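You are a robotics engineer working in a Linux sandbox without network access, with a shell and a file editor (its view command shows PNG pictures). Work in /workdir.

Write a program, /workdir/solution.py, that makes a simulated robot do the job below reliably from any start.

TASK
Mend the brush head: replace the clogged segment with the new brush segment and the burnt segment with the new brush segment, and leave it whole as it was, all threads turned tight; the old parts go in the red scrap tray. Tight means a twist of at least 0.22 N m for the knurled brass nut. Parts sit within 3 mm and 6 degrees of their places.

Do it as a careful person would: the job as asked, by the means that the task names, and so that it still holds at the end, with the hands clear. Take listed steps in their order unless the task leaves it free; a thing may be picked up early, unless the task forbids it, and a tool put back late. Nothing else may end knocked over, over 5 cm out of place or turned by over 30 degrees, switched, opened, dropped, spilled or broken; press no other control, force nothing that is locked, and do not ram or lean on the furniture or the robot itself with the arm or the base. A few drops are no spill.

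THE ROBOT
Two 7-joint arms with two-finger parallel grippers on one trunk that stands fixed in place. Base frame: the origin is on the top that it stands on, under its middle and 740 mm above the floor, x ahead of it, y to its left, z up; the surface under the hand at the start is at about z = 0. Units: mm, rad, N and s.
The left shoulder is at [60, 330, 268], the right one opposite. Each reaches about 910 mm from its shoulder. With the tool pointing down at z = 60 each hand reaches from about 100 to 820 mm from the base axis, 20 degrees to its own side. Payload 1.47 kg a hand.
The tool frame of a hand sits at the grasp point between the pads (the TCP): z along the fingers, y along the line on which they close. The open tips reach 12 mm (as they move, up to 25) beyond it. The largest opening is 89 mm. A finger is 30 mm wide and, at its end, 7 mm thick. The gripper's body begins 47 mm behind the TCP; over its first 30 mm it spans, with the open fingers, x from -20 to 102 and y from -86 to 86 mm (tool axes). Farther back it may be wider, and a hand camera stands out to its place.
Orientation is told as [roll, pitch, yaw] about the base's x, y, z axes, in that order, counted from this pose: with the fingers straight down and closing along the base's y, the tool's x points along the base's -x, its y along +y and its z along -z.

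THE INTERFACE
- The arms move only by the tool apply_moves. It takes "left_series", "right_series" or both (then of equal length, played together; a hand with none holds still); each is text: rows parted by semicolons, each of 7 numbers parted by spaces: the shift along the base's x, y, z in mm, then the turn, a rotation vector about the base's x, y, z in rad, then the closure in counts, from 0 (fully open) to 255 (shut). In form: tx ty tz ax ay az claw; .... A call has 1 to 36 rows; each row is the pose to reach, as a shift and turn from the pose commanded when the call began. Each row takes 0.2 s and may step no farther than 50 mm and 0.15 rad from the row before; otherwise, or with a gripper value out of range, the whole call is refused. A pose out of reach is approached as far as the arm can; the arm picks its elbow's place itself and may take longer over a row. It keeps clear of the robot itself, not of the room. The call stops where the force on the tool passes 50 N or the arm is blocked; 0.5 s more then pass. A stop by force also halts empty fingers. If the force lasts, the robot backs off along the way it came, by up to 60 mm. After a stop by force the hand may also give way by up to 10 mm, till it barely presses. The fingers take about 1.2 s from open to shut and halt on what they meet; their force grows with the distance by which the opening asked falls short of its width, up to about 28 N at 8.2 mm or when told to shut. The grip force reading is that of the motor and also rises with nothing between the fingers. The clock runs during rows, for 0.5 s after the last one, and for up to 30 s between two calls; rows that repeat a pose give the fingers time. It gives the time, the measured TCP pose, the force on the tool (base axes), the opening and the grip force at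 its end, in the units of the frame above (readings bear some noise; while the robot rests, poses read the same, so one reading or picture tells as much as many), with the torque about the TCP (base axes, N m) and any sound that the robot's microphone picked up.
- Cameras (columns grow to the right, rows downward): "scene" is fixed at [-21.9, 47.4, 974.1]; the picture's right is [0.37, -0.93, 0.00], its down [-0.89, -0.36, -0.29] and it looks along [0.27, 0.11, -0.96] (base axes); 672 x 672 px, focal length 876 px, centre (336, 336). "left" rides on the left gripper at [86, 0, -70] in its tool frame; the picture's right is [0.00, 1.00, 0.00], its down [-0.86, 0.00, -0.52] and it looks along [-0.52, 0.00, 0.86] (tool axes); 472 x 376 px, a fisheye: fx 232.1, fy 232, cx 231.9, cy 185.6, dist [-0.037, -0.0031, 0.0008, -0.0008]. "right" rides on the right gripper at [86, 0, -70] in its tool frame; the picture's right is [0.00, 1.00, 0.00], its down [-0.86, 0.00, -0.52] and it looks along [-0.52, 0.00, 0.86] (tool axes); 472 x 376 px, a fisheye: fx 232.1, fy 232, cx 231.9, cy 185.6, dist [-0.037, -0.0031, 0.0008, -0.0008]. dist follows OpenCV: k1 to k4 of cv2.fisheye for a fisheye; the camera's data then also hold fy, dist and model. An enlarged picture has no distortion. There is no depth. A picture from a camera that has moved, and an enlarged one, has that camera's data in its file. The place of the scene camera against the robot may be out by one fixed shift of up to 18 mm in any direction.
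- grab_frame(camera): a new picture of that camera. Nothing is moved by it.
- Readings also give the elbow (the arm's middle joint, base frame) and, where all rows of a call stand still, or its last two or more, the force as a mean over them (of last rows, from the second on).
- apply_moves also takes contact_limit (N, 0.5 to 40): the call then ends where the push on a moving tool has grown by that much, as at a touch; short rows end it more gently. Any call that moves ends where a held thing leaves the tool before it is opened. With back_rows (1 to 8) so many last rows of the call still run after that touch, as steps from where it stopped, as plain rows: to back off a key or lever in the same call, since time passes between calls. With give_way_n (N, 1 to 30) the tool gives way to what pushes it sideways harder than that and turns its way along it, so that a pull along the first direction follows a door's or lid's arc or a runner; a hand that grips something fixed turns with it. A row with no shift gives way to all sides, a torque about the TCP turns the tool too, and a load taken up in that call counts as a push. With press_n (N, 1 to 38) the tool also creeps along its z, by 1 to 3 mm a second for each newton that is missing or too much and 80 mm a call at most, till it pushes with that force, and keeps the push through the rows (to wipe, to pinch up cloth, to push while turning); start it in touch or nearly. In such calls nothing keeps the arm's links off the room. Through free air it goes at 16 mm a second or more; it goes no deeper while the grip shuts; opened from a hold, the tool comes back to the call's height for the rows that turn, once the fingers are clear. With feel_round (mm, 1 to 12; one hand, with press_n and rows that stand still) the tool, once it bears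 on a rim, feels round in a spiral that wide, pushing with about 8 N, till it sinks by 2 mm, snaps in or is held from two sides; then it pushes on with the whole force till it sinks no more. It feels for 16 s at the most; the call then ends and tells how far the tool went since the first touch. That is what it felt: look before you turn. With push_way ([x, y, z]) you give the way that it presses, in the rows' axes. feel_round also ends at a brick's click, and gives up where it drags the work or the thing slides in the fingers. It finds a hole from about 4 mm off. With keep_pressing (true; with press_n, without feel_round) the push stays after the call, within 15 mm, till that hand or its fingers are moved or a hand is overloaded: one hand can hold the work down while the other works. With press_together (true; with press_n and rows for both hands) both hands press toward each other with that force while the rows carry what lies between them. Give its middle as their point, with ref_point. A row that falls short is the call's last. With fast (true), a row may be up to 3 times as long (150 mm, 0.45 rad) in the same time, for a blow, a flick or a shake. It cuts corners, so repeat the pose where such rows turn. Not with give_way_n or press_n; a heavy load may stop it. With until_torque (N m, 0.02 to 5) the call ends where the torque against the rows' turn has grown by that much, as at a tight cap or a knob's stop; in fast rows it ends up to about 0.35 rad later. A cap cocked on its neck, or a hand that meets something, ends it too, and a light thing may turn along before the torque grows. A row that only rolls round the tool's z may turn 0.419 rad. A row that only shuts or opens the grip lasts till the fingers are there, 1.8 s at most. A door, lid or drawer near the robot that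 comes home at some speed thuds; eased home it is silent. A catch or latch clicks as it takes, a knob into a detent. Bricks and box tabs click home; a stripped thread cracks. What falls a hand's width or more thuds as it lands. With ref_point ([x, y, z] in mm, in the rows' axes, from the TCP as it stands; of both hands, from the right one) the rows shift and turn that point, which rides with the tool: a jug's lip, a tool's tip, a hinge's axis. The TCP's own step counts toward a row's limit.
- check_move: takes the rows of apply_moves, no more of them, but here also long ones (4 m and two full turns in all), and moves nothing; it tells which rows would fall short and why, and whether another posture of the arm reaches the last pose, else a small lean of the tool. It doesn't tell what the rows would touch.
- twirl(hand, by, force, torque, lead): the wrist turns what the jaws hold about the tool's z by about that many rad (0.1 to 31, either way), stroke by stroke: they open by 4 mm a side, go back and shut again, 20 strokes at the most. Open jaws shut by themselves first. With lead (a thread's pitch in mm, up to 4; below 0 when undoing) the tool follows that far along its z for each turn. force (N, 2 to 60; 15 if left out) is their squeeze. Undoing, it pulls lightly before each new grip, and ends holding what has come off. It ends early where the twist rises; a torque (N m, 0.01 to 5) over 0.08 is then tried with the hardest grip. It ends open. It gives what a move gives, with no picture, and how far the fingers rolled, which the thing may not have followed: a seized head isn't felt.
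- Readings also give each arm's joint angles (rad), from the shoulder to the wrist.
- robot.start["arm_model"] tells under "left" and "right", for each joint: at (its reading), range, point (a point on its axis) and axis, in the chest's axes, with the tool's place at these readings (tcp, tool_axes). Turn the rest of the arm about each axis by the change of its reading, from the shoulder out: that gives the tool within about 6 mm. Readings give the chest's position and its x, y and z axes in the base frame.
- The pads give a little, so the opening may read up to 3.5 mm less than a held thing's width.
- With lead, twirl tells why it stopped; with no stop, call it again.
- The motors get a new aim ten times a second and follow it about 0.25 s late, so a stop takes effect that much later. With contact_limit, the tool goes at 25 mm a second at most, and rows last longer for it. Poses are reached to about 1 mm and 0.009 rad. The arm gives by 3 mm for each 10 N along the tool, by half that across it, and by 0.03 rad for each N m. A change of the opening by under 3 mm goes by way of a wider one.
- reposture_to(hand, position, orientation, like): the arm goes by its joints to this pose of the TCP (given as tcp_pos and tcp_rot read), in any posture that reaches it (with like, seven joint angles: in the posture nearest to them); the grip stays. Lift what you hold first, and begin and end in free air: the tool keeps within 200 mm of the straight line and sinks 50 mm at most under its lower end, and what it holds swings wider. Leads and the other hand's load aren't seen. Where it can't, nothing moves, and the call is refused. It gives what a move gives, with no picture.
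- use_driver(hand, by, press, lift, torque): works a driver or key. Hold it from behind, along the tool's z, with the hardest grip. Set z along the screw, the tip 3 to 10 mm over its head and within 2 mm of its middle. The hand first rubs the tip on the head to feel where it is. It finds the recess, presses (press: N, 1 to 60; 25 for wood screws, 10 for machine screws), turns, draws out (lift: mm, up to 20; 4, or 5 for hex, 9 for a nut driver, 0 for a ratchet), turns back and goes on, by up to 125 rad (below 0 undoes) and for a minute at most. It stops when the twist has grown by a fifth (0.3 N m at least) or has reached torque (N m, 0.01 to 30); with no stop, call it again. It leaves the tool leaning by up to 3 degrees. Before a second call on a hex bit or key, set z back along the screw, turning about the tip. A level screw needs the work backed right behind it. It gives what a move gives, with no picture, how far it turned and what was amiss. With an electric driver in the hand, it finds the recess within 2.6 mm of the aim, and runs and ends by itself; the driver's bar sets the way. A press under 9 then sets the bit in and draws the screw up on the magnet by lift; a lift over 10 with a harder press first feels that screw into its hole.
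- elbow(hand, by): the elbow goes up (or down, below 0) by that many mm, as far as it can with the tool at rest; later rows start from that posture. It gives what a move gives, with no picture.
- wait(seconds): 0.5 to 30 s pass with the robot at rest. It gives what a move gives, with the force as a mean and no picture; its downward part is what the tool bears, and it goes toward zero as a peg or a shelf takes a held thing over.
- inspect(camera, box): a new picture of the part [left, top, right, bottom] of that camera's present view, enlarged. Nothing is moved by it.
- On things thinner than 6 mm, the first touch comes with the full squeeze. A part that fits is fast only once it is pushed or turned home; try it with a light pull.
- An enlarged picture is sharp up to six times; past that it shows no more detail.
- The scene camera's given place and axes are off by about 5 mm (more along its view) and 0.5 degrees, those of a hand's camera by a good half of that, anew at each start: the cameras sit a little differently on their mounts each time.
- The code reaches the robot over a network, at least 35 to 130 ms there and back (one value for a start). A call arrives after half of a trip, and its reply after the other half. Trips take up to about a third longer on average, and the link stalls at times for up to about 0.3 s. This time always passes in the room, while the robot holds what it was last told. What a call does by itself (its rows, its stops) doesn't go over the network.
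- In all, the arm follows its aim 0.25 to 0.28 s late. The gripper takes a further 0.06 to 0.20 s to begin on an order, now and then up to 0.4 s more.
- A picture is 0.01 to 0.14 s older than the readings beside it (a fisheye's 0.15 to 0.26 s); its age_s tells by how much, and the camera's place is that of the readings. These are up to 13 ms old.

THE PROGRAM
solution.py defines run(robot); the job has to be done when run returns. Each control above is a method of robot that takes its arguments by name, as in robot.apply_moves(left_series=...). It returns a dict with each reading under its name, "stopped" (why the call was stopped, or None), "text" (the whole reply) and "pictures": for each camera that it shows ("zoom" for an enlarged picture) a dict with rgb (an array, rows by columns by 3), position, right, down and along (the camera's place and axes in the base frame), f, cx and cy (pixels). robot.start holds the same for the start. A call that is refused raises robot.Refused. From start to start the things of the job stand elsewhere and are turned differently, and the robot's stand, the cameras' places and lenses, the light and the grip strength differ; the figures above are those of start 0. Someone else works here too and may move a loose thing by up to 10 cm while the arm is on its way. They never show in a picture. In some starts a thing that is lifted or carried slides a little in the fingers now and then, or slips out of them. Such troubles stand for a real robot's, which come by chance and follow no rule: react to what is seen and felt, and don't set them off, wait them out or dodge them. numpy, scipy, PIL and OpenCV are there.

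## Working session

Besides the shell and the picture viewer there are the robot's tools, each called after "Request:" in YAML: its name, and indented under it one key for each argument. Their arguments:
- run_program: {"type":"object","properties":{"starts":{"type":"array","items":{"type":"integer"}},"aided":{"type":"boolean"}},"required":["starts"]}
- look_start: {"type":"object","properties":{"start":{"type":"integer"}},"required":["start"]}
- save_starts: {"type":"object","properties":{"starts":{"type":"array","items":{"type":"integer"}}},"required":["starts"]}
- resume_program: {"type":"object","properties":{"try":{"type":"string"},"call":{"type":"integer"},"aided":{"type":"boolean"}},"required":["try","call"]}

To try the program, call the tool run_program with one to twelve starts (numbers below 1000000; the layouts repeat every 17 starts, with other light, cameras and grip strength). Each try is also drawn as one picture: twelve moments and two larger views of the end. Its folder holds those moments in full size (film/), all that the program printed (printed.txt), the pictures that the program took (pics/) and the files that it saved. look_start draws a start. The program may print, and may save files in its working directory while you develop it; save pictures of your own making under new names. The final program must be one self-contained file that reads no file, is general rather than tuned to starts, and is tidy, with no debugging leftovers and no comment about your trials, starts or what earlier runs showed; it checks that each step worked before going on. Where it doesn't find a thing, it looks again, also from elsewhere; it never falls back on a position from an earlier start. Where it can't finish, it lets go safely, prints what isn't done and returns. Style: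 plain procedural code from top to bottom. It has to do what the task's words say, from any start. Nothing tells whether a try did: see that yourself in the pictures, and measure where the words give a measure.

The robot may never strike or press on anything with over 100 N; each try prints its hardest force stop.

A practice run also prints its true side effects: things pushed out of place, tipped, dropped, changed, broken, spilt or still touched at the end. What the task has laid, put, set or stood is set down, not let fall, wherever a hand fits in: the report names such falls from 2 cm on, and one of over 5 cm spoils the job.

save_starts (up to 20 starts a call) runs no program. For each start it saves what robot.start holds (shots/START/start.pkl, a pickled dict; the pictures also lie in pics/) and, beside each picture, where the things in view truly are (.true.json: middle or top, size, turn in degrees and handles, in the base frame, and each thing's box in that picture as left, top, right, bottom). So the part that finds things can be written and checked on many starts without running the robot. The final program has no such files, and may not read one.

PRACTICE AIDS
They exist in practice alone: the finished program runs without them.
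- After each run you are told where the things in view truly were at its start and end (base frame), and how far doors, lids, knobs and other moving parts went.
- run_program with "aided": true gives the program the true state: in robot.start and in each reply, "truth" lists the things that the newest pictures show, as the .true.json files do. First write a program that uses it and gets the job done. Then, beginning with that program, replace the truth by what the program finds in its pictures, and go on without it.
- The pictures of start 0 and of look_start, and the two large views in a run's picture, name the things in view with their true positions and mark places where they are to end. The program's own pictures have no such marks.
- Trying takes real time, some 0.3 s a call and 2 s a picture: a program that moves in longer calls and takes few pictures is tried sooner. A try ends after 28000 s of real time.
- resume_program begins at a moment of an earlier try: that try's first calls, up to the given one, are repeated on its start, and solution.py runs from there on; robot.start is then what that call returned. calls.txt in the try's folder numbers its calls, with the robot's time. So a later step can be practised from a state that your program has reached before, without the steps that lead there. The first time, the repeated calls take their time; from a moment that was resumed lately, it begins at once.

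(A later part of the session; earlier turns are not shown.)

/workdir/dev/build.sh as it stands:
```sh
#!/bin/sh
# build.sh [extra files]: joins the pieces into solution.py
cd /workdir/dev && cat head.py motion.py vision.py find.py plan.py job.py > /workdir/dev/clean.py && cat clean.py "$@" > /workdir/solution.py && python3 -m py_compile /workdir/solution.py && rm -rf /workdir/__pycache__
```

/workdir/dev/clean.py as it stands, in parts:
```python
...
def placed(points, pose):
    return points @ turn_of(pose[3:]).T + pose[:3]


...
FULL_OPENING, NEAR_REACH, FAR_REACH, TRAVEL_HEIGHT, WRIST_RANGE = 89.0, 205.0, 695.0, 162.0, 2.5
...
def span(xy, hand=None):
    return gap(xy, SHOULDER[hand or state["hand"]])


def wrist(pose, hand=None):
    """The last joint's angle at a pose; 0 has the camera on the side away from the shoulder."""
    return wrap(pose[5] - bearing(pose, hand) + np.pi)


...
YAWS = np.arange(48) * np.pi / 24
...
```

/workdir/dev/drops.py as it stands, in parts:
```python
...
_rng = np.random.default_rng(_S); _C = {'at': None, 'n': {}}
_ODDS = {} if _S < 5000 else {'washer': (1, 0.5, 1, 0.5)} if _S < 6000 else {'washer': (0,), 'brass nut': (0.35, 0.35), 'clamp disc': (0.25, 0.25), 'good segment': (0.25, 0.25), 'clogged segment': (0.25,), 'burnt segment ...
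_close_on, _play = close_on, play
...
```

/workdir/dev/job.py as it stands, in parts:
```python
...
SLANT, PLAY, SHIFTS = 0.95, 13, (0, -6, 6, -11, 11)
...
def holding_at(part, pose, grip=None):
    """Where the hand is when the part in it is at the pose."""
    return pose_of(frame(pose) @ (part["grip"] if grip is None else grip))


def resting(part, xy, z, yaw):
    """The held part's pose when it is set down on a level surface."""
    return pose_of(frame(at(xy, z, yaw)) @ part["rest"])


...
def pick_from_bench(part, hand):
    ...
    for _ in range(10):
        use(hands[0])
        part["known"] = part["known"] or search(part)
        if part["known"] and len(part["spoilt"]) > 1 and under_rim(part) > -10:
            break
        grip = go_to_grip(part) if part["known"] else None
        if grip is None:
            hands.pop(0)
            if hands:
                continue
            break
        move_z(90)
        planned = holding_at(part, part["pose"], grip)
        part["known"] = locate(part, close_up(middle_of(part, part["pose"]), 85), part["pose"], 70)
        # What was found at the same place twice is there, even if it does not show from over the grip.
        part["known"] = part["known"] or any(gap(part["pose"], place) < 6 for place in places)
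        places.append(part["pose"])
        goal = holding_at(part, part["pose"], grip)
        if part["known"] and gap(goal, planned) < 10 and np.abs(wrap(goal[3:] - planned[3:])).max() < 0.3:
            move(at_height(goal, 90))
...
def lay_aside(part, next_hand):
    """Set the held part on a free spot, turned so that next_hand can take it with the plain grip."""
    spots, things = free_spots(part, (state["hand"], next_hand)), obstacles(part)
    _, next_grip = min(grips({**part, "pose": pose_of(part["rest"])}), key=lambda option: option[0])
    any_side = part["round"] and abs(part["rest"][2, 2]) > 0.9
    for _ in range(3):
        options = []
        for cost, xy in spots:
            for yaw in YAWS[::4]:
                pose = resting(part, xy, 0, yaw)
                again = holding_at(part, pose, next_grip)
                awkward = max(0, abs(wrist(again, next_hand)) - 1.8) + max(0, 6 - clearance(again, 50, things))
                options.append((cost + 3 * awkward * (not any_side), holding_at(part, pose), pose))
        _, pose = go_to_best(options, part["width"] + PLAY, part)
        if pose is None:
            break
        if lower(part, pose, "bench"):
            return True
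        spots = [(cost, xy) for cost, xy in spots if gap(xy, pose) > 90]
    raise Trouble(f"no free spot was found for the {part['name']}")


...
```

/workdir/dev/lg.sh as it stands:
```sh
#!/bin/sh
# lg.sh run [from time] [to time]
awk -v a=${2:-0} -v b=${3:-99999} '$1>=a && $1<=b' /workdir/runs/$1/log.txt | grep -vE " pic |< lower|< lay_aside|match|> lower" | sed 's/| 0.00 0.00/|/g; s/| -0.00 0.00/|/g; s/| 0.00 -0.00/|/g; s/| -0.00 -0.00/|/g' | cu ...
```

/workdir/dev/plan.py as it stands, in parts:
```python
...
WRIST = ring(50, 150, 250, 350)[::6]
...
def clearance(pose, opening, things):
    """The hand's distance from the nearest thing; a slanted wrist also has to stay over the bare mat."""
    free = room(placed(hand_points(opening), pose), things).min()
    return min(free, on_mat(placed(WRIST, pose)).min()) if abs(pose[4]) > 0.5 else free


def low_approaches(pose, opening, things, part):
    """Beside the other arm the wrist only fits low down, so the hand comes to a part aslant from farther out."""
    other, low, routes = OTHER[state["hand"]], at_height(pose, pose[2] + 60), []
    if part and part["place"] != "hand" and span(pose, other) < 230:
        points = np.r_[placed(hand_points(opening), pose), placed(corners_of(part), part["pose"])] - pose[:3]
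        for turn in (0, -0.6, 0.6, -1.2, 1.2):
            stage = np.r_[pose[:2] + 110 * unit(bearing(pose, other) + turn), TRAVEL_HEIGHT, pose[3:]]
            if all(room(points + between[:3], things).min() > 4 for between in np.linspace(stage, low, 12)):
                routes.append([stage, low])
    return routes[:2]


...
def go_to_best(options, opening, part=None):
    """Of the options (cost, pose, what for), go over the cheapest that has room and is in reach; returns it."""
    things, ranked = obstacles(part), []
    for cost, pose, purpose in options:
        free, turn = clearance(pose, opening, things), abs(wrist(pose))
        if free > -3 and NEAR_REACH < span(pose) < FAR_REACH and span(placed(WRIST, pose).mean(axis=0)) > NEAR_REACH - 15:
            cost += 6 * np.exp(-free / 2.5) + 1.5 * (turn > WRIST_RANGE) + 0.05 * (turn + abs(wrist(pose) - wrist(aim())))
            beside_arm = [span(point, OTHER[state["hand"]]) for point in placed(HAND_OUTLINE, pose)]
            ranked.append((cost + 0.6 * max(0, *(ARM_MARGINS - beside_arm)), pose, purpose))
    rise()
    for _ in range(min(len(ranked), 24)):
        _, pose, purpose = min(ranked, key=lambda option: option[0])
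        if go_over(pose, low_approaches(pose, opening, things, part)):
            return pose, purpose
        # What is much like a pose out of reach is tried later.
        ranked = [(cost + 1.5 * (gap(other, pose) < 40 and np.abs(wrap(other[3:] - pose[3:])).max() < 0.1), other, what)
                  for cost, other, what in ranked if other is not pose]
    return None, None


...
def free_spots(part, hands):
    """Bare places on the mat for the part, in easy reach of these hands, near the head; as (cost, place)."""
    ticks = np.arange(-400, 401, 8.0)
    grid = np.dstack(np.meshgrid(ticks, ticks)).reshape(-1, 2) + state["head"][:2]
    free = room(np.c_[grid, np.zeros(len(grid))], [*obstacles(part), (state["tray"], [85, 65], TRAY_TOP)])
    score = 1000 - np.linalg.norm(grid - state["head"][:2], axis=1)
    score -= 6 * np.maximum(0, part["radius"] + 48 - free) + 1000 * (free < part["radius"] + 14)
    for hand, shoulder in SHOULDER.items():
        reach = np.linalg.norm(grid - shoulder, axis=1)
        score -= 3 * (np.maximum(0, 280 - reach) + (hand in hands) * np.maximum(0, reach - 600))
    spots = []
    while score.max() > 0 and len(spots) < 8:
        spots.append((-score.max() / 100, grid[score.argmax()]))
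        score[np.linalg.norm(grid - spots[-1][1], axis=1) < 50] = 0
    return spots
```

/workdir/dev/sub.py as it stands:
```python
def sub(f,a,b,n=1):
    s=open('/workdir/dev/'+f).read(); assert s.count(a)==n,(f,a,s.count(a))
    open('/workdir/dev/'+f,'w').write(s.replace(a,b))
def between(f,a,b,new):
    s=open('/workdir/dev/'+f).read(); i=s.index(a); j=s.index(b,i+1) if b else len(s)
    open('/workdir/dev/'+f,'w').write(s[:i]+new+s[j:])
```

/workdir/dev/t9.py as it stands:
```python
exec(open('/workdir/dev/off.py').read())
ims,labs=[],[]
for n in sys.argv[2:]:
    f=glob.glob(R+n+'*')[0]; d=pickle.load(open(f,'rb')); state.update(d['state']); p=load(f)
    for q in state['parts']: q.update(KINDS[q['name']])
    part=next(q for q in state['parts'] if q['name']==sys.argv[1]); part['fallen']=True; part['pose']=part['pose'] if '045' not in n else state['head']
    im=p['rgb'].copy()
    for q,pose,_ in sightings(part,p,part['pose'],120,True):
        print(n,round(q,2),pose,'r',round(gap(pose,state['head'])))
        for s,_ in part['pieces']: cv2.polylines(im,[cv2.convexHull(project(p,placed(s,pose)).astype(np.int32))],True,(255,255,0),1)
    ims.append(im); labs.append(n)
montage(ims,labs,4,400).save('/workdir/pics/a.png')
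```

```bash
cd /workdir/dev; W=170 ./lg.sh 054_start6017 886 1000 | grep -vE "fit_edges|take_turn|go_to_best 24|search" | head -70
```

```text
  887  go_to_best 80 -> None 
  887 ! pick_from_bench HemmedIn the brass nut could not be found and picked up
  887 > clear_way brass nut
  887  > pull_clear brass nut
  891   go_to_best 2 -> [492.1 226.0 29.3 | 0.00 0.38 1.04] wrist -1.9 span 444
  898   feel 29.26 5.00 8 -> False z 28.50 F [-0.3, 0.6, -0.9] op 49.80
  902   slide [484.0 212.2 29.3 | 0.00 0.38 1.04] -> [485.5 215.1 29.8 | -0.00 0.38 1.04] r 98.01 F [2.0, 3.0, -1.5] op 49.80
  905   slide [492.1 226.0 29.3 | 0.00 0.38 1.04] -> [490.4 222.5 29.9 | 0.00 0.39 1.03] r 106.87 F [-0.1, -0.2, -0.1] op 33.80
  910  < pull_clear True
  910 < clear_way True
  910 > pick_from_bench brass nut left
  919   locate brass nut True [484.0 210.6 17.0 | 1.57 0.00 1.83] 
  919  go_to_best 11 -> None 
  926  go_to_best 11 -> None 
  932  go_to_best 11 -> None 
  932 ! pick_from_bench HemmedIn the brass nut could not be found and picked up
  932 > clear_way brass nut
  932  > pull_clear brass nut
  932   go_to_best 0 -> None 
  938   go_to_best 0 -> None 
  938  < pull_clear False
  944  > pick_from_head good segment
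  949   go_to_best 300 -> [499.6 113.7 93.0 | -0.26] wrist -2.9 span 490
  954   feel 93.50 5.00 8 -> False z 93.80 F [-0.1, 0.8, -1.1] op 44.60
  958   close_on good segment True op 32.00 [499.6 113.4 93.4 | -0.26] wrist -2.94
  958  > lay_aside good segment left
  966   go_to_best 96 -> [283.8 -61.4 47.0 | 1.57] wrist -0.5 span 451
  972    feel 22.00 4.00 41 -> True z 47.30 F [0.1, 0.3, 0.6] op 32.00
  977    let_go good segment bench [283.8 -61.4 0.0 | 1.57]
  977 < clear_way True
  977 > pick_from_bench brass nut left
  977  go_to_best 11 -> None 
  985  go_to_best 11 -> None 
  990  go_to_best 11 -> None 
  990 ! pick_from_bench HemmedIn the brass nut could not be found and picked up
  990 > clear_way brass nut
  990  > pull_clear brass nut
  990   go_to_best 0 -> None 
  997   go_to_best 0 -> None 
  997  < pull_clear False
  997 < clear_way False
  997 > stand_back
```

```bash
cd /workdir/dev; grep -E "pic |locate|fit_edges redness" ../runs/054_start6017/log.txt | cut -c1-150 | head -40; ls ../runs/054_start6017 | tr '\n' ' '; python3 t9.py "brass nut" 054_start6017/s001 054_start6017/s003 054_start6017/s004 054_start6017/s005
```

```text
  609   pic 1 look_closely
  609   fit_edges redness [470.7 194.6 0.0 | 0.00 0.00 0.00] -> [471.0 195.0 0.0 | 0.00 0.00 0.00] agree 0.57 
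  609   locate brass nut True [471.0 195.0 0.0 | 0.00 0.00 0.00] 
  694   pic 2 measure_pockets
  826   pic 3 look_closely
  826   fit_edges redness [473.4 197.6 0.0 | 0.00 0.00 0.00] -> [473.2 198.0 0.0 | 0.00 0.00 0.00] agree 0.55 
  826   locate brass nut True [482.4 211.7 17.0 | 1.57 0.00 5.76] 
  873   pic 4 look_closely
  873   fit_edges redness [481.2 206.2 0.0 | 0.00 0.00 0.00] -> [480.9 207.0 0.0 | 0.00 0.00 0.00] agree 0.61 
  873   locate brass nut True [480.9 207.0 0.0 | 0.00 0.00 0.00] 
  919   pic 5 look_closely
  919   fit_edges redness [485.3 211.2 0.0 | 0.00 0.00 0.00] -> [486.8 211.7 0.0 | 0.00 0.00 0.00] agree 0.58 
  919   locate brass nut True [484.0 210.6 17.0 | 1.57 0.00 1.83] 
calls.txt film film.png log.txt pics printed.txt s001_look_closely.pkl s002_measure_pockets.pkl s003_look_closely.pkl s004_look_closely.pkl s005_look_closely.pkl solution.py 054_start6017/s001 0.71 [470.98 194.99   0.     0.     0.     0.  ] r 73
054_start6017/s003 0.78 [474.05 194.15  17.     1.57   0.     2.75] r 74
054_start6017/s004 0.75 [480.95 207.03   0.     0.     0.     0.  ] r 89
054_start6017/s005 0.92 [483.97 210.65  17.     1.57   0.     1.83] r 93
```

View /workdir/pics/a.png

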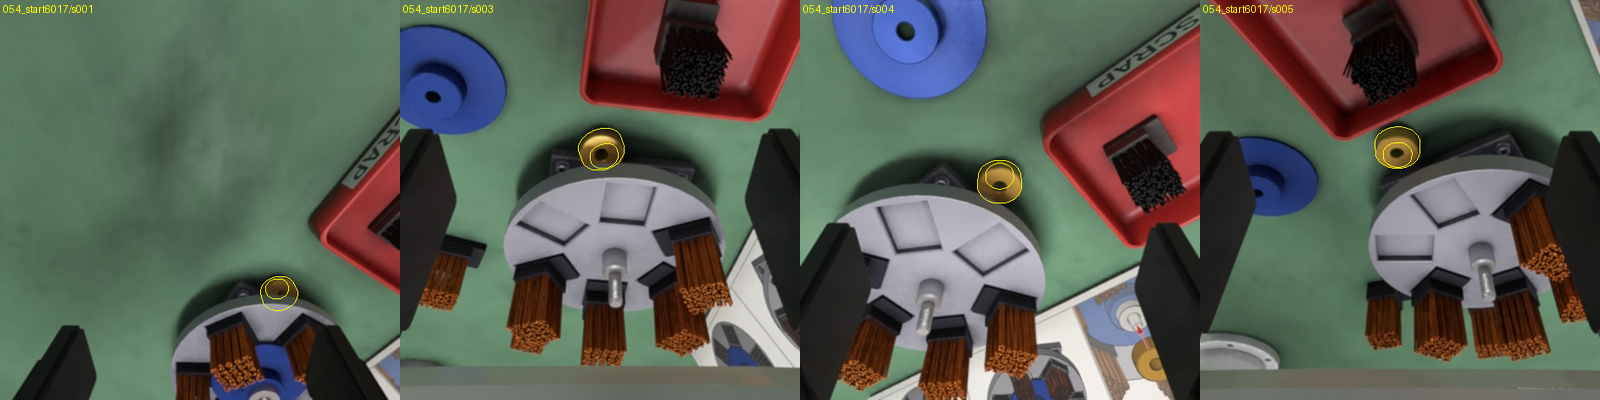

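```bash
cd /workdir/dev; cat > e3.py <<'E'
from sub import *
sub('plan.py','''        if free > -3 and NEAR_REACH < span(pose) < FAR_REACH and span(placed(WRIST, pose).mean(axis=0)) > NEAR_REACH - 15:
''','''        if free > -3 and in_reach(pose):
''')
sub('plan.py','''def low_approaches(''','''def in_reach(pose, hand=None):
    """Whether the arm is neither stretched out at this pose nor folded up, with the wrist at its shoulder."""
    return NEAR_REACH < span(pose, hand) < FAR_REACH and span(placed(WRIST, pose).mean(axis=0), hand) > NEAR_REACH - 15


def low_approaches(''')
sub('plan.py','len(spots) < 8','len(spots) < (8 if np.allclose(part["rest"], np.eye(4)) else 14)')
sub('job.py','''            if hands:
                continue
            break
''','''            if not hands:
                break
            part["known"] = part["known"] and not part["fallen"]
            continue
''')
between('job.py','''            for yaw in YAWS[::4]:
                pose = resting(part, xy, 0, yaw)''','''        _, pose = go_to_best(options, part["width"] + PLAY, part)
        if pose is None:
            break''','''            poses = [resting(part, xy, 0, yaw) for yaw in YAWS[::4]]
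            awkward = [max(0, abs(wrist(again, next_hand)) - 1.8) + max(0, 6 - clearance(again, 50, things))
                       + 2 * (not in_reach(again, next_hand)) for again in (holding_at(part, pose, next_grip) for pose in poses)]
            options += [(cost + 3 * (min(awkward) if any_side else own), holding_at(part, pose), pose)
                        for pose, own in zip(poses, awkward)]
''')
E
python3 e3.py; ./build.sh debug.py drops.py; sed -n '/^def lay_aside/,/^def follow/p' job.py
```

```text
def lay_aside(part, next_hand):
    """Set the held part on a free spot, turned so that next_hand can take it with the plain grip."""
    spots, things = free_spots(part, (state["hand"], next_hand)), obstacles(part)
    _, next_grip = min(grips({**part, "pose": pose_of(part["rest"])}), key=lambda option: option[0])
    any_side = part["round"] and abs(part["rest"][2, 2]) > 0.9
    for _ in range(3):
        options = []
        for cost, xy in spots:
            poses = [resting(part, xy, 0, yaw) for yaw in YAWS[::4]]
            awkward = [max(0, abs(wrist(again, next_hand)) - 1.8) + max(0, 6 - clearance(again, 50, things))
                       + 2 * (not in_reach(again, next_hand)) for again in (holding_at(part, pose, next_grip) for pose in poses)]
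            options += [(cost + 3 * (min(awkward) if any_side else own), holding_at(part, pose), pose)
                        for pose, own in zip(poses, awkward)]
        _, pose = go_to_best(options, part["width"] + PLAY, part)
        if pose is None:
            break
        if lower(part, pose, "bench"):
            return True
        spots = [(cost, xy) for cost, xy in spots if gap(xy, pose) > 90]
    raise Trouble(f"no free spot was found for the {part['name']}")


def follow_tray():
```

Request:
run_program:
  starts: [6020]

```text
start 6020: the program ran to its end; ended at 748 s after 393 calls; force stops 0; side effects: none; picture: runs/055_start6020/film.png
truly, at the start (base frame, mm): brush segment middle [347.0, -187.0, 26.0], turned -130.0 degrees; brush segment middle [450.0, 73.0, 72.0], turned -75.0 degrees; brush segment middle [493.0, 115.0, 72.0], turned -15.0 degrees; brush segment middle [477.0, 173.0, 72.0], turned 45.0 degrees; brush segment middle [296.0, -70.0, 26.0], turned -127.0 degrees; brush segment middle [377.0, 146.0, 72.0], turned 165.0 degrees; clamp disc middle [435.0, 131.0, 63.0], turned -135.0 degrees; steel washer middle [435.0, 131.0, 76.0], turned -135.0 degrees; knurled brass nut middle [435.0, 131.0, 88.0], turned -135.0 degrees; clogged segment middle [393.0, 88.0, 72.0], turned -135.0 degrees; burnt segment middle [419.0, 189.0, 72.0], turned 105.0 degrees; red scrap tray top [517.0, 247.0, 4.0], turned -49.0 degrees; leaflet middle [636.0, 25.0, 133.0], turned -135.0 degrees; scrap tray middle [517.0, 247.0, 18.0], turned -49.0 degrees; thread paste tin middle [293.0, -392.0, 35.0], turned -140.0 degrees
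truly, at the end (base frame, mm): brush segment middle [419.0, 189.0, 72.0], turned 106.0 degrees; brush segment middle [450.0, 73.0, 72.0], turned -74.0 degrees; brush segment middle [493.0, 115.0, 72.0], turned -14.0 degrees; brush segment middle [477.0, 173.0, 72.0], turned 46.0 degrees; brush segment middle [393.0, 88.0, 72.0], turned -134.0 degrees; brush segment middle [377.0, 146.0, 72.0], turned 166.0 degrees; clamp disc middle [435.0, 131.0, 63.0], turned -95.0 degrees; steel washer middle [435.0, 130.0, 76.0], turned -147.0 degrees; knurled brass nut middle [435.0, 131.0, 88.0], turned -54.0 degrees; clogged segment middle [488.0, 279.0, 30.0], turned -141.0 degrees; burnt segment middle [541.0, 221.0, 30.0], turned -138.0 degrees; red scrap tray top [517.0, 247.0, 4.0], turned -49.0 degrees; leaflet middle [636.0, 25.0, 133.0], turned -135.0 degrees; scrap tray middle [517.0, 247.0, 18.0], turned -49.0 degrees
Looking again, as dev drop.
Looking again, as dev drop.
The nut is tight, with a twist of 0.30 N m.
sim time 748
```

```bash
cd /workdir/dev; cat > e4.py <<'E'
from sub import *
sub('drops.py',"""if _S < 6000 else {'washer': (0,),""","""if _S < 6000 else {'brass nut': (0.6, 1.0)} if 7000 <= _S < 8000 else {'washer': (0,),""")
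E
python3 e4.py; ./build.sh debug.py drops.py; grep -n "_ODDS =" drops.py; grep -c in_reach ../solution.py; ls ../runs | tail -3
```

```text
5:_ODDS = {} if _S < 5000 else {'washer': (1, 0.5, 1, 0.5)} if _S < 6000 else {'brass nut': (0.6, 1.0)} if 7000 <= _S < 8000 else {'washer': (0,), 'brass nut': (0.35, 0.35), 'clamp disc': (0.25, 0.25), 'good segment': (0.25, 0.25), 'clogged segment': (0.25,), 'burnt segment': (0.25,)}
3
053_start6013
054_start6017
055_start6020
```

Request:
run_program:
  starts: [7001,7002,7003,7004,7005,7006,7007,7008,7009,7010]

```text
start 7001: the program ran to its end; ended at 1009 s after 523 calls; force stops 0; side effects: none; picture: runs/056_start7001/film.png
truly, at the start (base frame, mm): brush segment middle [263.0, 123.0, 26.0], turned 25.0 degrees; brush segment middle [317.0, 220.0, 72.0], turned -30.0 degrees; brush segment middle [317.0, 280.0, 72.0], turned 30.0 degrees; brush segment middle [265.0, 310.0, 72.0], turned 90.0 degrees; brush segment middle [337.0, 80.0, 26.0], turned 170.0 degrees; brush segment middle [213.0, 220.0, 72.0], turned -150.0 degrees; clamp disc middle [265.0, 250.0, 63.0], turned -90.0 degrees; steel washer middle [265.0, 250.0, 76.0], turned -90.0 degrees; knurled brass nut middle [265.0, 250.0, 88.0], turned -90.0 degrees; clogged segment middle [265.0, 190.0, 72.0], turned -90.0 degrees; burnt segment middle [213.0, 280.0, 72.0], turned 150.0 degrees; red scrap tray top [285.0, 470.0, 4.0], turned -90.0 degrees; leaflet middle [497.0, 245.0, 133.0], turned -89.0 degrees; scrap tray middle [285.0, 470.0, 18.0], turned -90.0 degrees; thread paste tin middle [535.0, -220.0, 35.0], turned -95.0 degrees
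truly, at the end (base frame, mm): brush segment middle [265.0, 190.0, 72.0], turned -89.0 degrees; brush segment middle [317.0, 220.0, 72.0], turned -29.0 degrees; brush segment middle [317.0, 280.0, 72.0], turned 30.0 degrees; brush segment middle [265.0, 310.0, 72.0], turned 91.0 degrees; brush segment middle [213.0, 280.0, 72.0], turned 151.0 degrees; brush segment middle [214.0, 220.0, 72.0], turned -150.0 degrees; clamp disc middle [265.0, 250.0, 63.0], turned -87.0 degrees; steel washer middle [266.0, 250.0, 76.0], turned -170.0 degrees; knurled brass nut middle [265.0, 250.0, 88.0], turned 108.0 degrees; clogged segment middle [285.0, 510.0, 30.0], turned -90.0 degrees; burnt segment middle [283.0, 434.0, 30.0], turned -90.0 degrees; red scrap tray top [285.0, 470.0, 4.0], turned -90.0 degrees; scrap tray middle [285.0, 470.0, 18.0], turned -90.0 degrees; leaflet middle [497.0, 245.0, 133.0], turned -89.0 degrees
Looking again, as dev drop.
Making room, as the brass nut could not be found and picked up.
The nut is tight, with a twist of 0.38 N m.
sim time 1009

start 7002: the program ran to its end; ended at 1029 s after 533 calls; force stops 0; side effects: none; picture: runs/056_start7002/film.png
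truly, at the start (base frame, mm): brush segment middle [122.0, 199.0, 26.0], turned 98.0 degrees; brush segment middle [317.0, 220.0, 72.0], turned -30.0 degrees; brush segment middle [317.0, 280.0, 72.0], turned 30.0 degrees; brush segment middle [265.0, 310.0, 72.0], turned 90.0 degrees; brush segment middle [155.0, 120.0, 26.0], turned 171.0 degrees; brush segment middle [213.0, 220.0, 72.0], turned -150.0 degrees; clamp disc middle [265.0, 250.0, 63.0], turned -90.0 degrees; steel washer middle [265.0, 250.0, 76.0], turned -90.0 degrees; knurled brass nut middle [265.0, 250.0, 88.0], turned -90.0 degrees; clogged segment middle [265.0, 190.0, 72.0], turned -90.0 degrees; burnt segment middle [213.0, 280.0, 72.0], turned 150.0 degrees; red scrap tray top [285.0, 470.0, 4.0], turned -90.0 degrees; scrap tray middle [285.0, 470.0, 18.0], turned -90.0 degrees; leaflet middle [510.0, 299.0, 133.0], turned -92.0 degrees; dust mask box middle [535.0, 730.0, 35.0], turned -84.0 degrees
truly, at the end (base frame, mm): brush segment middle [213.0, 280.0, 72.0], turned 151.0 degrees; brush segment middle [317.0, 220.0, 72.0], turned -29.0 degrees; brush segment middle [317.0, 280.0, 72.0], turned 31.0 degrees; brush segment middle [265.0, 310.0, 72.0], turned 91.0 degrees; brush segment middle [265.0, 190.0, 72.0], turned -89.0 degrees; brush segment middle [213.0, 220.0, 72.0], turned -149.0 degrees; clamp disc middle [265.0, 250.0, 63.0], turned -57.0 degrees; steel washer middle [265.0, 250.0, 76.0], turned -79.0 degrees; knurled brass nut middle [265.0, 250.0, 88.0], turned -25.0 degrees; clogged segment middle [289.0, 512.0, 30.0], turned -90.0 degrees; burnt segment middle [287.0, 436.0, 30.0], turned -90.0 degrees; red scrap tray top [285.0, 470.0, 4.0], turned -90.0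 degrees; scrap tray middle [285.0, 470.0, 18.0], turned -90.0 degrees; leaflet middle [510.0, 299.0, 133.0], turned -92.0 degrees
Looking again, as dev drop.
Looking again, as dev drop.
Taking up a new posture, as the right hand cannot reach where it has to go.
The nut is tight, with a twist of 0.41 N m.
sim time 1029

start 7003: the program ran to its end; ended at 660 s after 319 calls; force stops 0; side effects: br nut on the floor; picture: runs/056_start7003/film.png
truly, at the start (base frame, mm): brush segment middle [367.0, -31.0, 26.0], turned 3.0 degrees; brush segment middle [450.0, 73.0, 72.0], turned -75.0 degrees; brush segment middle [493.0, 115.0, 72.0], turned -15.0 degrees; brush segment middle [477.0, 173.0, 72.0], turned 45.0 degrees; brush segment middle [226.0, -119.0, 26.0], turned 170.0 degrees; brush segment middle [377.0, 146.0, 72.0], turned 165.0 degrees; clamp disc middle [435.0, 131.0, 63.0], turned -135.0 degrees; steel washer middle [435.0, 131.0, 76.0], turned -135.0 degrees; knurled brass nut middle [435.0, 131.0, 88.0], turned -135.0 degrees; clogged segment middle [393.0, 88.0, 72.0], turned -135.0 degrees; burnt segment middle [419.0, 189.0, 72.0], turned 105.0 degrees; red scrap tray top [605.0, 272.0, 4.0], turned -135.0 degrees; leaflet middle [563.0, -72.0, 133.0], turned -135.0 degrees; thread paste tin middle [293.0, -392.0, 35.0], turned -140.0 degrees
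truly, at the end (base frame, mm): brush segment middle [367.0, -31.0, 26.0], turned 3.0 degrees; brush segment middle [450.0, 73.0, 72.0], turned -75.0 degrees; brush segment middle [493.0, 115.0, 72.0], turned -15.0 degrees; brush segment middle [477.0, 173.0, 72.0], turned 45.0 degrees; brush segment middle [226.0, -119.0, 26.0], turned 170.0 degrees; brush segment middle [377.0, 146.0, 72.0], turned 165.0 degrees; clamp disc middle [355.0, 347.0, 9.0], turned -105.0 degrees; steel washer middle [307.0, 51.0, 4.0], turned -135.0 degrees; clogged segment middle [393.0, 88.0, 72.0], turned -135.0 degrees; burnt segment middle [419.0, 189.0, 72.0], turned 105.0 degrees; red scrap tray top [605.0, 272.0, 4.0], turned -135.0 degrees; scrap tray middle [605.0, 272.0, 18.0], turned -135.0 degrees; leaflet middle [592.0, -79.0, 133.0], turned -138.0 degrees
Looking again, as dev drop.
Making room, as the brass nut could not be found and picked up.
Making room, as the brass nut could not be found and picked up.
Stopped: the brass nut could not be found and picked up. Not done: take off nut, washer and clamp disc; replace the clogged segment; replace the burnt segment; put disc, washer and nut back and turn the nut tight; put the old segments in the scrap tray.
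sim time 660

start 7004: the program ran to its end; ended at 909 s after 471 calls; force stops 0; side effects: none; picture: runs/056_start7004/film.png
truly, at the start (base frame, mm): brush segment middle [142.0, 244.0, 26.0], turned -51.0 degrees; brush segment middle [317.0, 220.0, 72.0], turned -30.0 degrees; brush segment middle [317.0, 280.0, 72.0], turned 30.0 degrees; brush segment middle [265.0, 310.0, 72.0], turned 90.0 degrees; brush segment middle [300.0, 116.0, 26.0], turned 34.0 degrees; brush segment middle [213.0, 220.0, 72.0], turned -150.0 degrees; clamp disc middle [265.0, 250.0, 63.0], turned -90.0 degrees; steel washer middle [265.0, 250.0, 76.0], turned -90.0 degrees; knurled brass nut middle [265.0, 250.0, 88.0], turned -90.0 degrees; clogged segment middle [265.0, 190.0, 72.0], turned -90.0 degrees; burnt segment middle [213.0, 280.0, 72.0], turned 150.0 degrees; red scrap tray top [283.0, 413.0, 4.0], turned -107.0 degrees; leaflet middle [498.0, 189.0, 133.0], turned -89.0 degrees; scrap tray middle [283.0, 413.0, 18.0], turned -107.0 degrees; dust mask box middle [535.0, 730.0, 35.0], turned -84.0 degrees; thread paste tin middle [535.0, -220.0, 35.0], turned -95.0 degrees
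truly, at the end (base frame, mm): brush segment middle [213.0, 280.0, 72.0], turned 151.0 degrees; brush segment middle [317.0, 220.0, 72.0], turned -29.0 degrees; brush segment middle [317.0, 280.0, 72.0], turned 31.0 degrees; brush segment middle [265.0, 310.0, 72.0], turned 91.0 degrees; brush segment middle [265.0, 190.0, 72.0], turned -89.0 degrees; brush segment middle [213.0, 220.0, 72.0], turned -149.0 degrees; clamp disc middle [265.0, 250.0, 63.0], turned -108.0 degrees; steel washer middle [265.0, 250.0, 76.0], turned 161.0 degrees; knurled brass nut middle [265.0, 250.0, 88.0], turned 163.0 degrees; clogged segment middle [297.0, 454.0, 30.0], turned -108.0 degrees; burnt segment middle [276.0, 381.0, 30.0], turned -105.0 degrees; red scrap tray top [283.0, 413.0, 4.0], turned -107.0 degrees; scrap tray middle [283.0, 413.0, 18.0], turned -107.0 degrees; leaflet middle [498.0, 189.0, 133.0], turned -89.0 degrees
Looking again, as dev drop.
The nut is tight, with a twist of 0.36 N m.
sim time 909

start 7005: the program ran to its end; ended at 347 s after 187 calls; force stops 0; side effects: none; picture: runs/056_start7005/film.png
truly, at the start (base frame, mm): brush segment middle [264.0, -57.0, 26.0], turned 119.0 degrees; brush segment middle [450.0, 73.0, 72.0], turned -75.0 degrees; brush segment middle [493.0, 115.0, 72.0], turned -15.0 degrees; brush segment middle [477.0, 173.0, 72.0], turned 45.0 degrees; brush segment middle [185.0, 113.0, 26.0], turned 55.0 degrees; brush segment middle [377.0, 146.0, 72.0], turned 165.0 degrees; clamp disc middle [435.0, 131.0, 63.0], turned -135.0 degrees; steel washer middle [435.0, 131.0, 76.0], turned -135.0 degrees; knurled brass nut middle [435.0, 131.0, 88.0], turned -135.0 degrees; clogged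 segment middle [393.0, 88.0, 72.0], turned -135.0 degrees; burnt segment middle [419.0, 189.0, 72.0], turned 105.0 degrees; red scrap tray top [548.0, 236.0, 4.0], turned -25.0 degrees; leaflet middle [582.0, -66.0, 133.0], turned -136.0 degrees; scrap tray middle [548.0, 236.0, 18.0], turned -25.0 degrees
truly, at the end (base frame, mm): brush segment middle [264.0, -57.0, 26.0], turned 119.0 degrees; brush segment middle [450.0, 73.0, 72.0], turned -75.0 degrees; brush segment middle [493.0, 115.0, 72.0], turned -15.0 degrees; brush segment middle [477.0, 173.0, 72.0], turned 45.0 degrees; brush segment middle [185.0, 113.0, 26.0], turned 55.0 degrees; brush segment middle [377.0, 146.0, 72.0], turned 165.0 degrees; clamp disc middle [435.0, 131.0, 63.0], turned -135.0 degrees; steel washer middle [435.0, 131.0, 76.0], turned -135.0 degrees; knurled brass nut middle [330.0, 216.0, 8.0], turned -19.0 degrees; clogged segment middle [393.0, 88.0, 72.0], turned -135.0 degrees; burnt segment middle [419.0, 189.0, 72.0], turned 105.0 degrees; red scrap tray top [548.0, 236.0, 4.0], turned -25.0 degrees; scrap tray middle [548.0, 236.0, 18.0], turned -25.0 degrees; leaflet middle [582.0, -66.0, 133.0], turned -136.0 degrees
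Looking again, as dev drop.
Looking again, as dev drop.
Making room, as the brass nut could not be found and picked up.
Taking up a new posture, as the left hand cannot reach where it has to go.
Taking up a new posture, as the left hand cannot reach where it has to go.
Taking up a new posture, as the left hand cannot reach where it has to go.
Taking up a new posture, as the left hand cannot reach where it has to go.
Taking up a new posture, as the left hand cannot reach where it has to go.
Taking up a new posture, as the left hand cannot reach where it has to go.
Taking up a new posture, as the left hand cannot reach where it has to go.
Taking up a new posture, as the left hand cannot reach where it has to go.
Taking up a new posture, as the left hand cannot reach where it has to go.
Taking up a new posture, as the left hand cannot reach where it has to go.
Taking up a new posture, as the left hand cannot reach where it has to go.
Taking up a new posture, as the left hand cannot reach where it has to go.
Stopped: the brass nut did not get to its place. Not done: take off nut, washer and clamp disc; replace the clogged segment; replace the burnt segment; put disc, washer and nut back and turn the nut tight; put the old segments in the scrap tray.
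While standing back: the left hand was stopped on its way: stopped in row 3 (left hand): the arm was blocked (arm near the robot's body); the commanded pose is now the measured one.
sim time 346

start 7006: the program ran to its end; ended at 792 s after 425 calls; force stops 0; side effects: none; picture: runs/056_start7006/film.png
truly, at the start (base frame, mm): brush segment middle [347.0, -187.0, 26.0], turned -130.0 degrees; brush segment middle [450.0, 73.0, 72.0], turned -75.0 degrees; brush segment middle [493.0, 115.0, 72.0], turned -15.0 degrees; brush segment middle [477.0, 173.0, 72.0], turned 45.0 degrees; brush segment middle [296.0, -70.0, 26.0], turned -127.0 degrees; brush segment middle [377.0, 146.0, 72.0], turned 165.0 degrees; clamp disc middle [435.0, 131.0, 63.0], turned -135.0 degrees; steel washer middle [435.0, 131.0, 76.0], turned -135.0 degrees; knurled brass nut middle [435.0, 131.0, 88.0], turned -135.0 degrees; clogged segment middle [393.0, 88.0, 72.0], turned -135.0 degrees; burnt segment middle [419.0, 189.0, 72.0], turned 105.0 degrees; red scrap tray top [517.0, 247.0, 4.0], turned -49.0 degrees; scrap tray middle [517.0, 247.0, 18.0], turned -49.0 degrees; leaflet middle [636.0, 25.0, 133.0], turned -135.0 degrees
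truly, at the end (base frame, mm): brush segment middle [419.0, 189.0, 72.0], turned 106.0 degrees; brush segment middle [450.0, 73.0, 72.0], turned -74.0 degrees; brush segment middle [493.0, 115.0, 72.0], turned -14.0 degrees; brush segment middle [477.0, 173.0, 72.0], turned 46.0 degrees; brush segment middle [393.0, 88.0, 72.0], turned -134.0 degrees; brush segment middle [377.0, 146.0, 72.0], turned 166.0 degrees; clamp disc middle [435.0, 130.0, 63.0], turned -35.0 degrees; steel washer middle [435.0, 131.0, 76.0], turned -133.0 degrees; knurled brass nut middle [435.0, 131.0, 88.0], turned -68.0 degrees; clogged segment middle [497.0, 272.0, 30.0], turned -51.0 degrees; burnt segment middle [545.0, 223.0, 30.0], turned -138.0 degrees; red scrap tray top [517.0, 247.0, 4.0], turned -49.0 degrees; leaflet middle [636.0, 25.0, 133.0], turned -135.0 degrees; scrap tray middle [517.0, 247.0, 18.0], turned -49.0 degrees
Looking again, as dev drop.
Making room, as the hand cannot get at the brass nut.
Looking again, as dev drop.
The nut is tight, with a twist of 0.37 N m.
sim time 792

start 7007: the program ran to its end; ended at 886 s after 487 calls; force stops 0; side effects: none; picture: runs/056_start7007/film.png
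truly, at the start (base frame, mm): brush segment middle [199.0, 99.0, 26.0], turned 158.0 degrees; brush segment middle [317.0, 220.0, 72.0], turned -30.0 degrees; brush segment middle [317.0, 280.0, 72.0], turned 30.0 degrees; brush segment middle [265.0, 310.0, 72.0], turned 90.0 degrees; brush segment middle [325.0, 101.0, 26.0], turned 48.0 degrees; brush segment middle [213.0, 220.0, 72.0], turned -150.0 degrees; clamp disc middle [265.0, 250.0, 63.0], turned -90.0 degrees; steel washer middle [265.0, 250.0, 76.0], turned -90.0 degrees; knurled brass nut middle [265.0, 250.0, 88.0], turned -90.0 degrees; clogged segment middle [265.0, 190.0, 72.0], turned -90.0 degrees; burnt segment middle [213.0, 280.0, 72.0], turned 150.0 degrees; red scrap tray top [299.0, 402.0, 4.0], turned 161.0 degrees; scrap tray middle [299.0, 402.0, 18.0], turned 161.0 degrees; leaflet middle [514.0, 250.0, 133.0], turned -90.0 degrees; dust mask box middle [535.0, 730.0, 35.0], turned -84.0 degrees; thread paste tin middle [535.0, -220.0, 35.0], turned -95.0 degrees
truly, at the end (base frame, mm): brush segment middle [213.0, 280.0, 72.0], turned 151.0 degrees; brush segment middle [317.0, 220.0, 72.0], turned -29.0 degrees; brush segment middle [317.0, 280.0, 72.0], turned 30.0 degrees; brush segment middle [265.0, 310.0, 72.0], turned 91.0 degrees; brush segment middle [265.0, 190.0, 72.0], turned -89.0 degrees; brush segment middle [214.0, 220.0, 72.0], turned -150.0 degrees; clamp disc middle [265.0, 250.0, 63.0], turned -108.0 degrees; steel washer middle [265.0, 249.0, 76.0], turned -19.0 degrees; knurled brass nut middle [265.0, 250.0, 88.0], turned 71.0 degrees; clogged segment middle [337.0, 385.0, 30.0], turned 159.0 degrees; burnt segment middle [271.0, 410.0, 30.0], turned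 -108.0 degrees; red scrap tray top [299.0, 402.0, 4.0], turned 161.0 degrees; scrap tray middle [299.0, 402.0, 18.0], turned 161.0 degrees; leaflet middle [514.0, 250.0, 133.0], turned -90.0 degrees
Looking again, as dev drop.
Looking again, as dev drop.
The nut is tight, with a twist of 0.33 N m.
sim time 886

start 7008: the program ran to its end; ended at 996 s after 535 calls; force stops 0; side effects: none; picture: runs/056_start7008/film.png
truly, at the start (base frame, mm): brush segment middle [269.0, 170.0, 26.0], turned -28.0 degrees; brush segment middle [415.0, 38.0, 72.0], turned -75.0 degrees; brush segment middle [457.0, 80.0, 72.0], turned -15.0 degrees; brush segment middle [442.0, 138.0, 72.0], turned 45.0 degrees; brush segment middle [289.0, -157.0, 26.0], turned 42.0 degrees; brush segment middle [342.0, 111.0, 72.0], turned 165.0 degrees; clamp disc middle [400.0, 95.0, 63.0], turned -135.0 degrees; steel washer middle [400.0, 95.0, 76.0], turned -135.0 degrees; knurled brass nut middle [400.0, 95.0, 88.0], turned -135.0 degrees; clogged segment middle [357.0, 53.0, 72.0], turned -135.0 degrees; burnt segment middle [384.0, 153.0, 72.0], turned 105.0 degrees; red scrap tray top [569.0, 237.0, 4.0], turned -135.0 degrees; scrap tray middle [569.0, 237.0, 18.0], turned -135.0 degrees; leaflet middle [555.0, -61.0, 133.0], turned -131.0 degrees
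truly, at the end (base frame, mm): brush segment middle [358.0, 53.0, 72.0], turned -135.0 degrees; brush segment middle [415.0, 38.0, 72.0], turned -74.0 degrees; brush segment middle [457.0, 80.0, 72.0], turned -14.0 degrees; brush segment middle [441.0, 138.0, 72.0], turned 45.0 degrees; brush segment middle [384.0, 153.0, 72.0], turned 106.0 degrees; brush segment middle [342.0, 111.0, 72.0], turned 166.0 degrees; clamp disc middle [399.0, 95.0, 63.0], turned -99.0 degrees; steel washer middle [399.0, 95.0, 76.0], turned -156.0 degrees; knurled brass nut middle [400.0, 95.0, 88.0], turned -17.0 degrees; clogged segment middle [542.0, 208.0, 30.0], turned -135.0 degrees; burnt segment middle [593.0, 259.0, 30.0], turned -135.0 degrees; red scrap tray top [569.0, 237.0, 4.0], turned -135.0 degrees; leaflet middle [555.0, -61.0, 133.0], turned -131.0 degrees; scrap tray middle [569.0, 237.0, 18.0], turned -135.0 degrees
Looking again, as dev drop.
Making room, as the hand cannot get at the brass nut.
The nut is tight, with a twist of 0.42 N m.
sim time 996

start 7009: the program ran to its end; ended at 909 s after 458 calls; force stops 0; side effects: none; picture: runs/056_start7009/film.png
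truly, at the start (base frame, mm): brush segment middle [385.0, -21.0, 26.0], turned 2.0 degrees; brush segment middle [450.0, 73.0, 72.0], turned -75.0 degrees; brush segment middle [493.0, 115.0, 72.0], turned -15.0 degrees; brush segment middle [477.0, 173.0, 72.0], turned 45.0 degrees; brush segment middle [229.0, -139.0, 26.0], turned -12.0 degrees; brush segment middle [377.0, 146.0, 72.0], turned 165.0 degrees; clamp disc middle [435.0, 131.0, 63.0], turned -135.0 degrees; steel washer middle [435.0, 131.0, 76.0], turned -135.0 degrees; knurled brass nut middle [435.0, 131.0, 88.0], turned -135.0 degrees; clogged segment middle [393.0, 88.0, 72.0], turned -135.0 degrees; burnt segment middle [419.0, 189.0, 72.0], turned 105.0 degrees; red scrap tray top [605.0, 272.0, 4.0], turned -135.0 degrees; leaflet middle [536.0, -95.0, 133.0], turned -132.0 degrees; thread paste tin middle [293.0, -392.0, 35.0], turned -140.0 degrees; scrap tray middle [605.0, 272.0, 18.0], turned -135.0 degrees
truly, at the end (base frame, mm): brush segment middle [393.0, 88.0, 72.0], turned -135.0 degrees; brush segment middle [450.0, 73.0, 72.0], turned -74.0 degrees; brush segment middle [493.0, 115.0, 72.0], turned -14.0 degrees; brush segment middle [477.0, 173.0, 72.0], turned 46.0 degrees; brush segment middle [419.0, 189.0, 72.0], turned 106.0 degrees; brush segment middle [377.0, 146.0, 72.0], turned 166.0 degrees; clamp disc middle [435.0, 130.0, 63.0], turned -117.0 degrees; steel washer middle [434.0, 130.0, 76.0], turned -88.0 degrees; knurled brass nut middle [435.0, 131.0, 88.0], turned -123.0 degrees; clogged segment middle [578.0, 244.0, 30.0], turned -135.0 degrees; burnt segment middle [629.0, 296.0, 30.0], turned -135.0 degrees; red scrap tray top [605.0, 272.0, 4.0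], turned -135.0 degrees; leaflet middle [536.0, -95.0, 133.0], turned -132.0 degrees; scrap tray middle [605.0, 272.0, 18.0], turned -135.0 degrees
Looking again, as dev drop.
Looking again, as dev drop.
The nut is tight, with a twist of 0.38 N m.
sim time 909

start 7010: the program ran to its end; ended at 757 s after 401 calls; force stops 0; side effects: none; picture: runs/056_start7010/film.png
truly, at the start (base frame, mm): brush segment middle [274.0, -38.0, 26.0], turned -159.0 degrees; brush segment middle [380.0, 2.0, 72.0], turned -75.0 degrees; brush segment middle [422.0, 45.0, 72.0], turned -15.0 degrees; brush segment middle [406.0, 103.0, 72.0], turned 45.0 degrees; brush segment middle [216.0, -95.0, 26.0], turned 103.0 degrees; brush segment middle [306.0, 76.0, 72.0], turned 165.0 degrees; clamp disc middle [364.0, 60.0, 63.0], turned -135.0 degrees; steel washer middle [364.0, 60.0, 76.0], turned -135.0 degrees; knurled brass nut middle [364.0, 60.0, 88.0], turned -135.0 degrees; clogged segment middle [322.0, 18.0, 72.0], turned -135.0 degrees; burnt segment middle [349.0, 118.0, 72.0], turned 105.0 degrees; red scrap tray top [534.0, 202.0, 4.0], turned -135.0 degrees; leaflet middle [534.0, -127.0, 133.0], turned -135.0 degrees; scrap tray middle [534.0, 202.0, 18.0], turned -135.0 degrees
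truly, at the end (base frame, mm): brush segment middle [322.0, 18.0, 72.0], turned -134.0 degrees; brush segment middle [380.0, 2.0, 72.0], turned -74.0 degrees; brush segment middle [422.0, 45.0, 72.0], turned -14.0 degrees; brush segment middle [406.0, 102.0, 72.0], turned 46.0 degrees; brush segment middle [349.0, 118.0, 72.0], turned 106.0 degrees; brush segment middle [307.0, 75.0, 72.0], turned 165.0 degrees; clamp disc middle [364.0, 60.0, 63.0], turned -110.0 degrees; steel washer middle [364.0, 60.0, 76.0], turned -177.0 degrees; knurled brass nut middle [364.0, 60.0, 88.0], turned 34.0 degrees; clogged segment middle [505.0, 175.0, 30.0], turned -135.0 degrees; burnt segment middle [556.0, 225.0, 30.0], turned -135.0 degrees; red scrap tray top [534.0, 202.0, 4.0], turned -135.0 degrees; leaflet middle [534.0, -127.0, 133.0], turned -135.0 degrees; scrap tray middle [534.0, 202.0, 18.0], turned -135.0 degrees
Looking again, as dev drop.
Looking again, as dev drop.
The nut is tight, with a twist of 0.41 N m.
sim time 756
```

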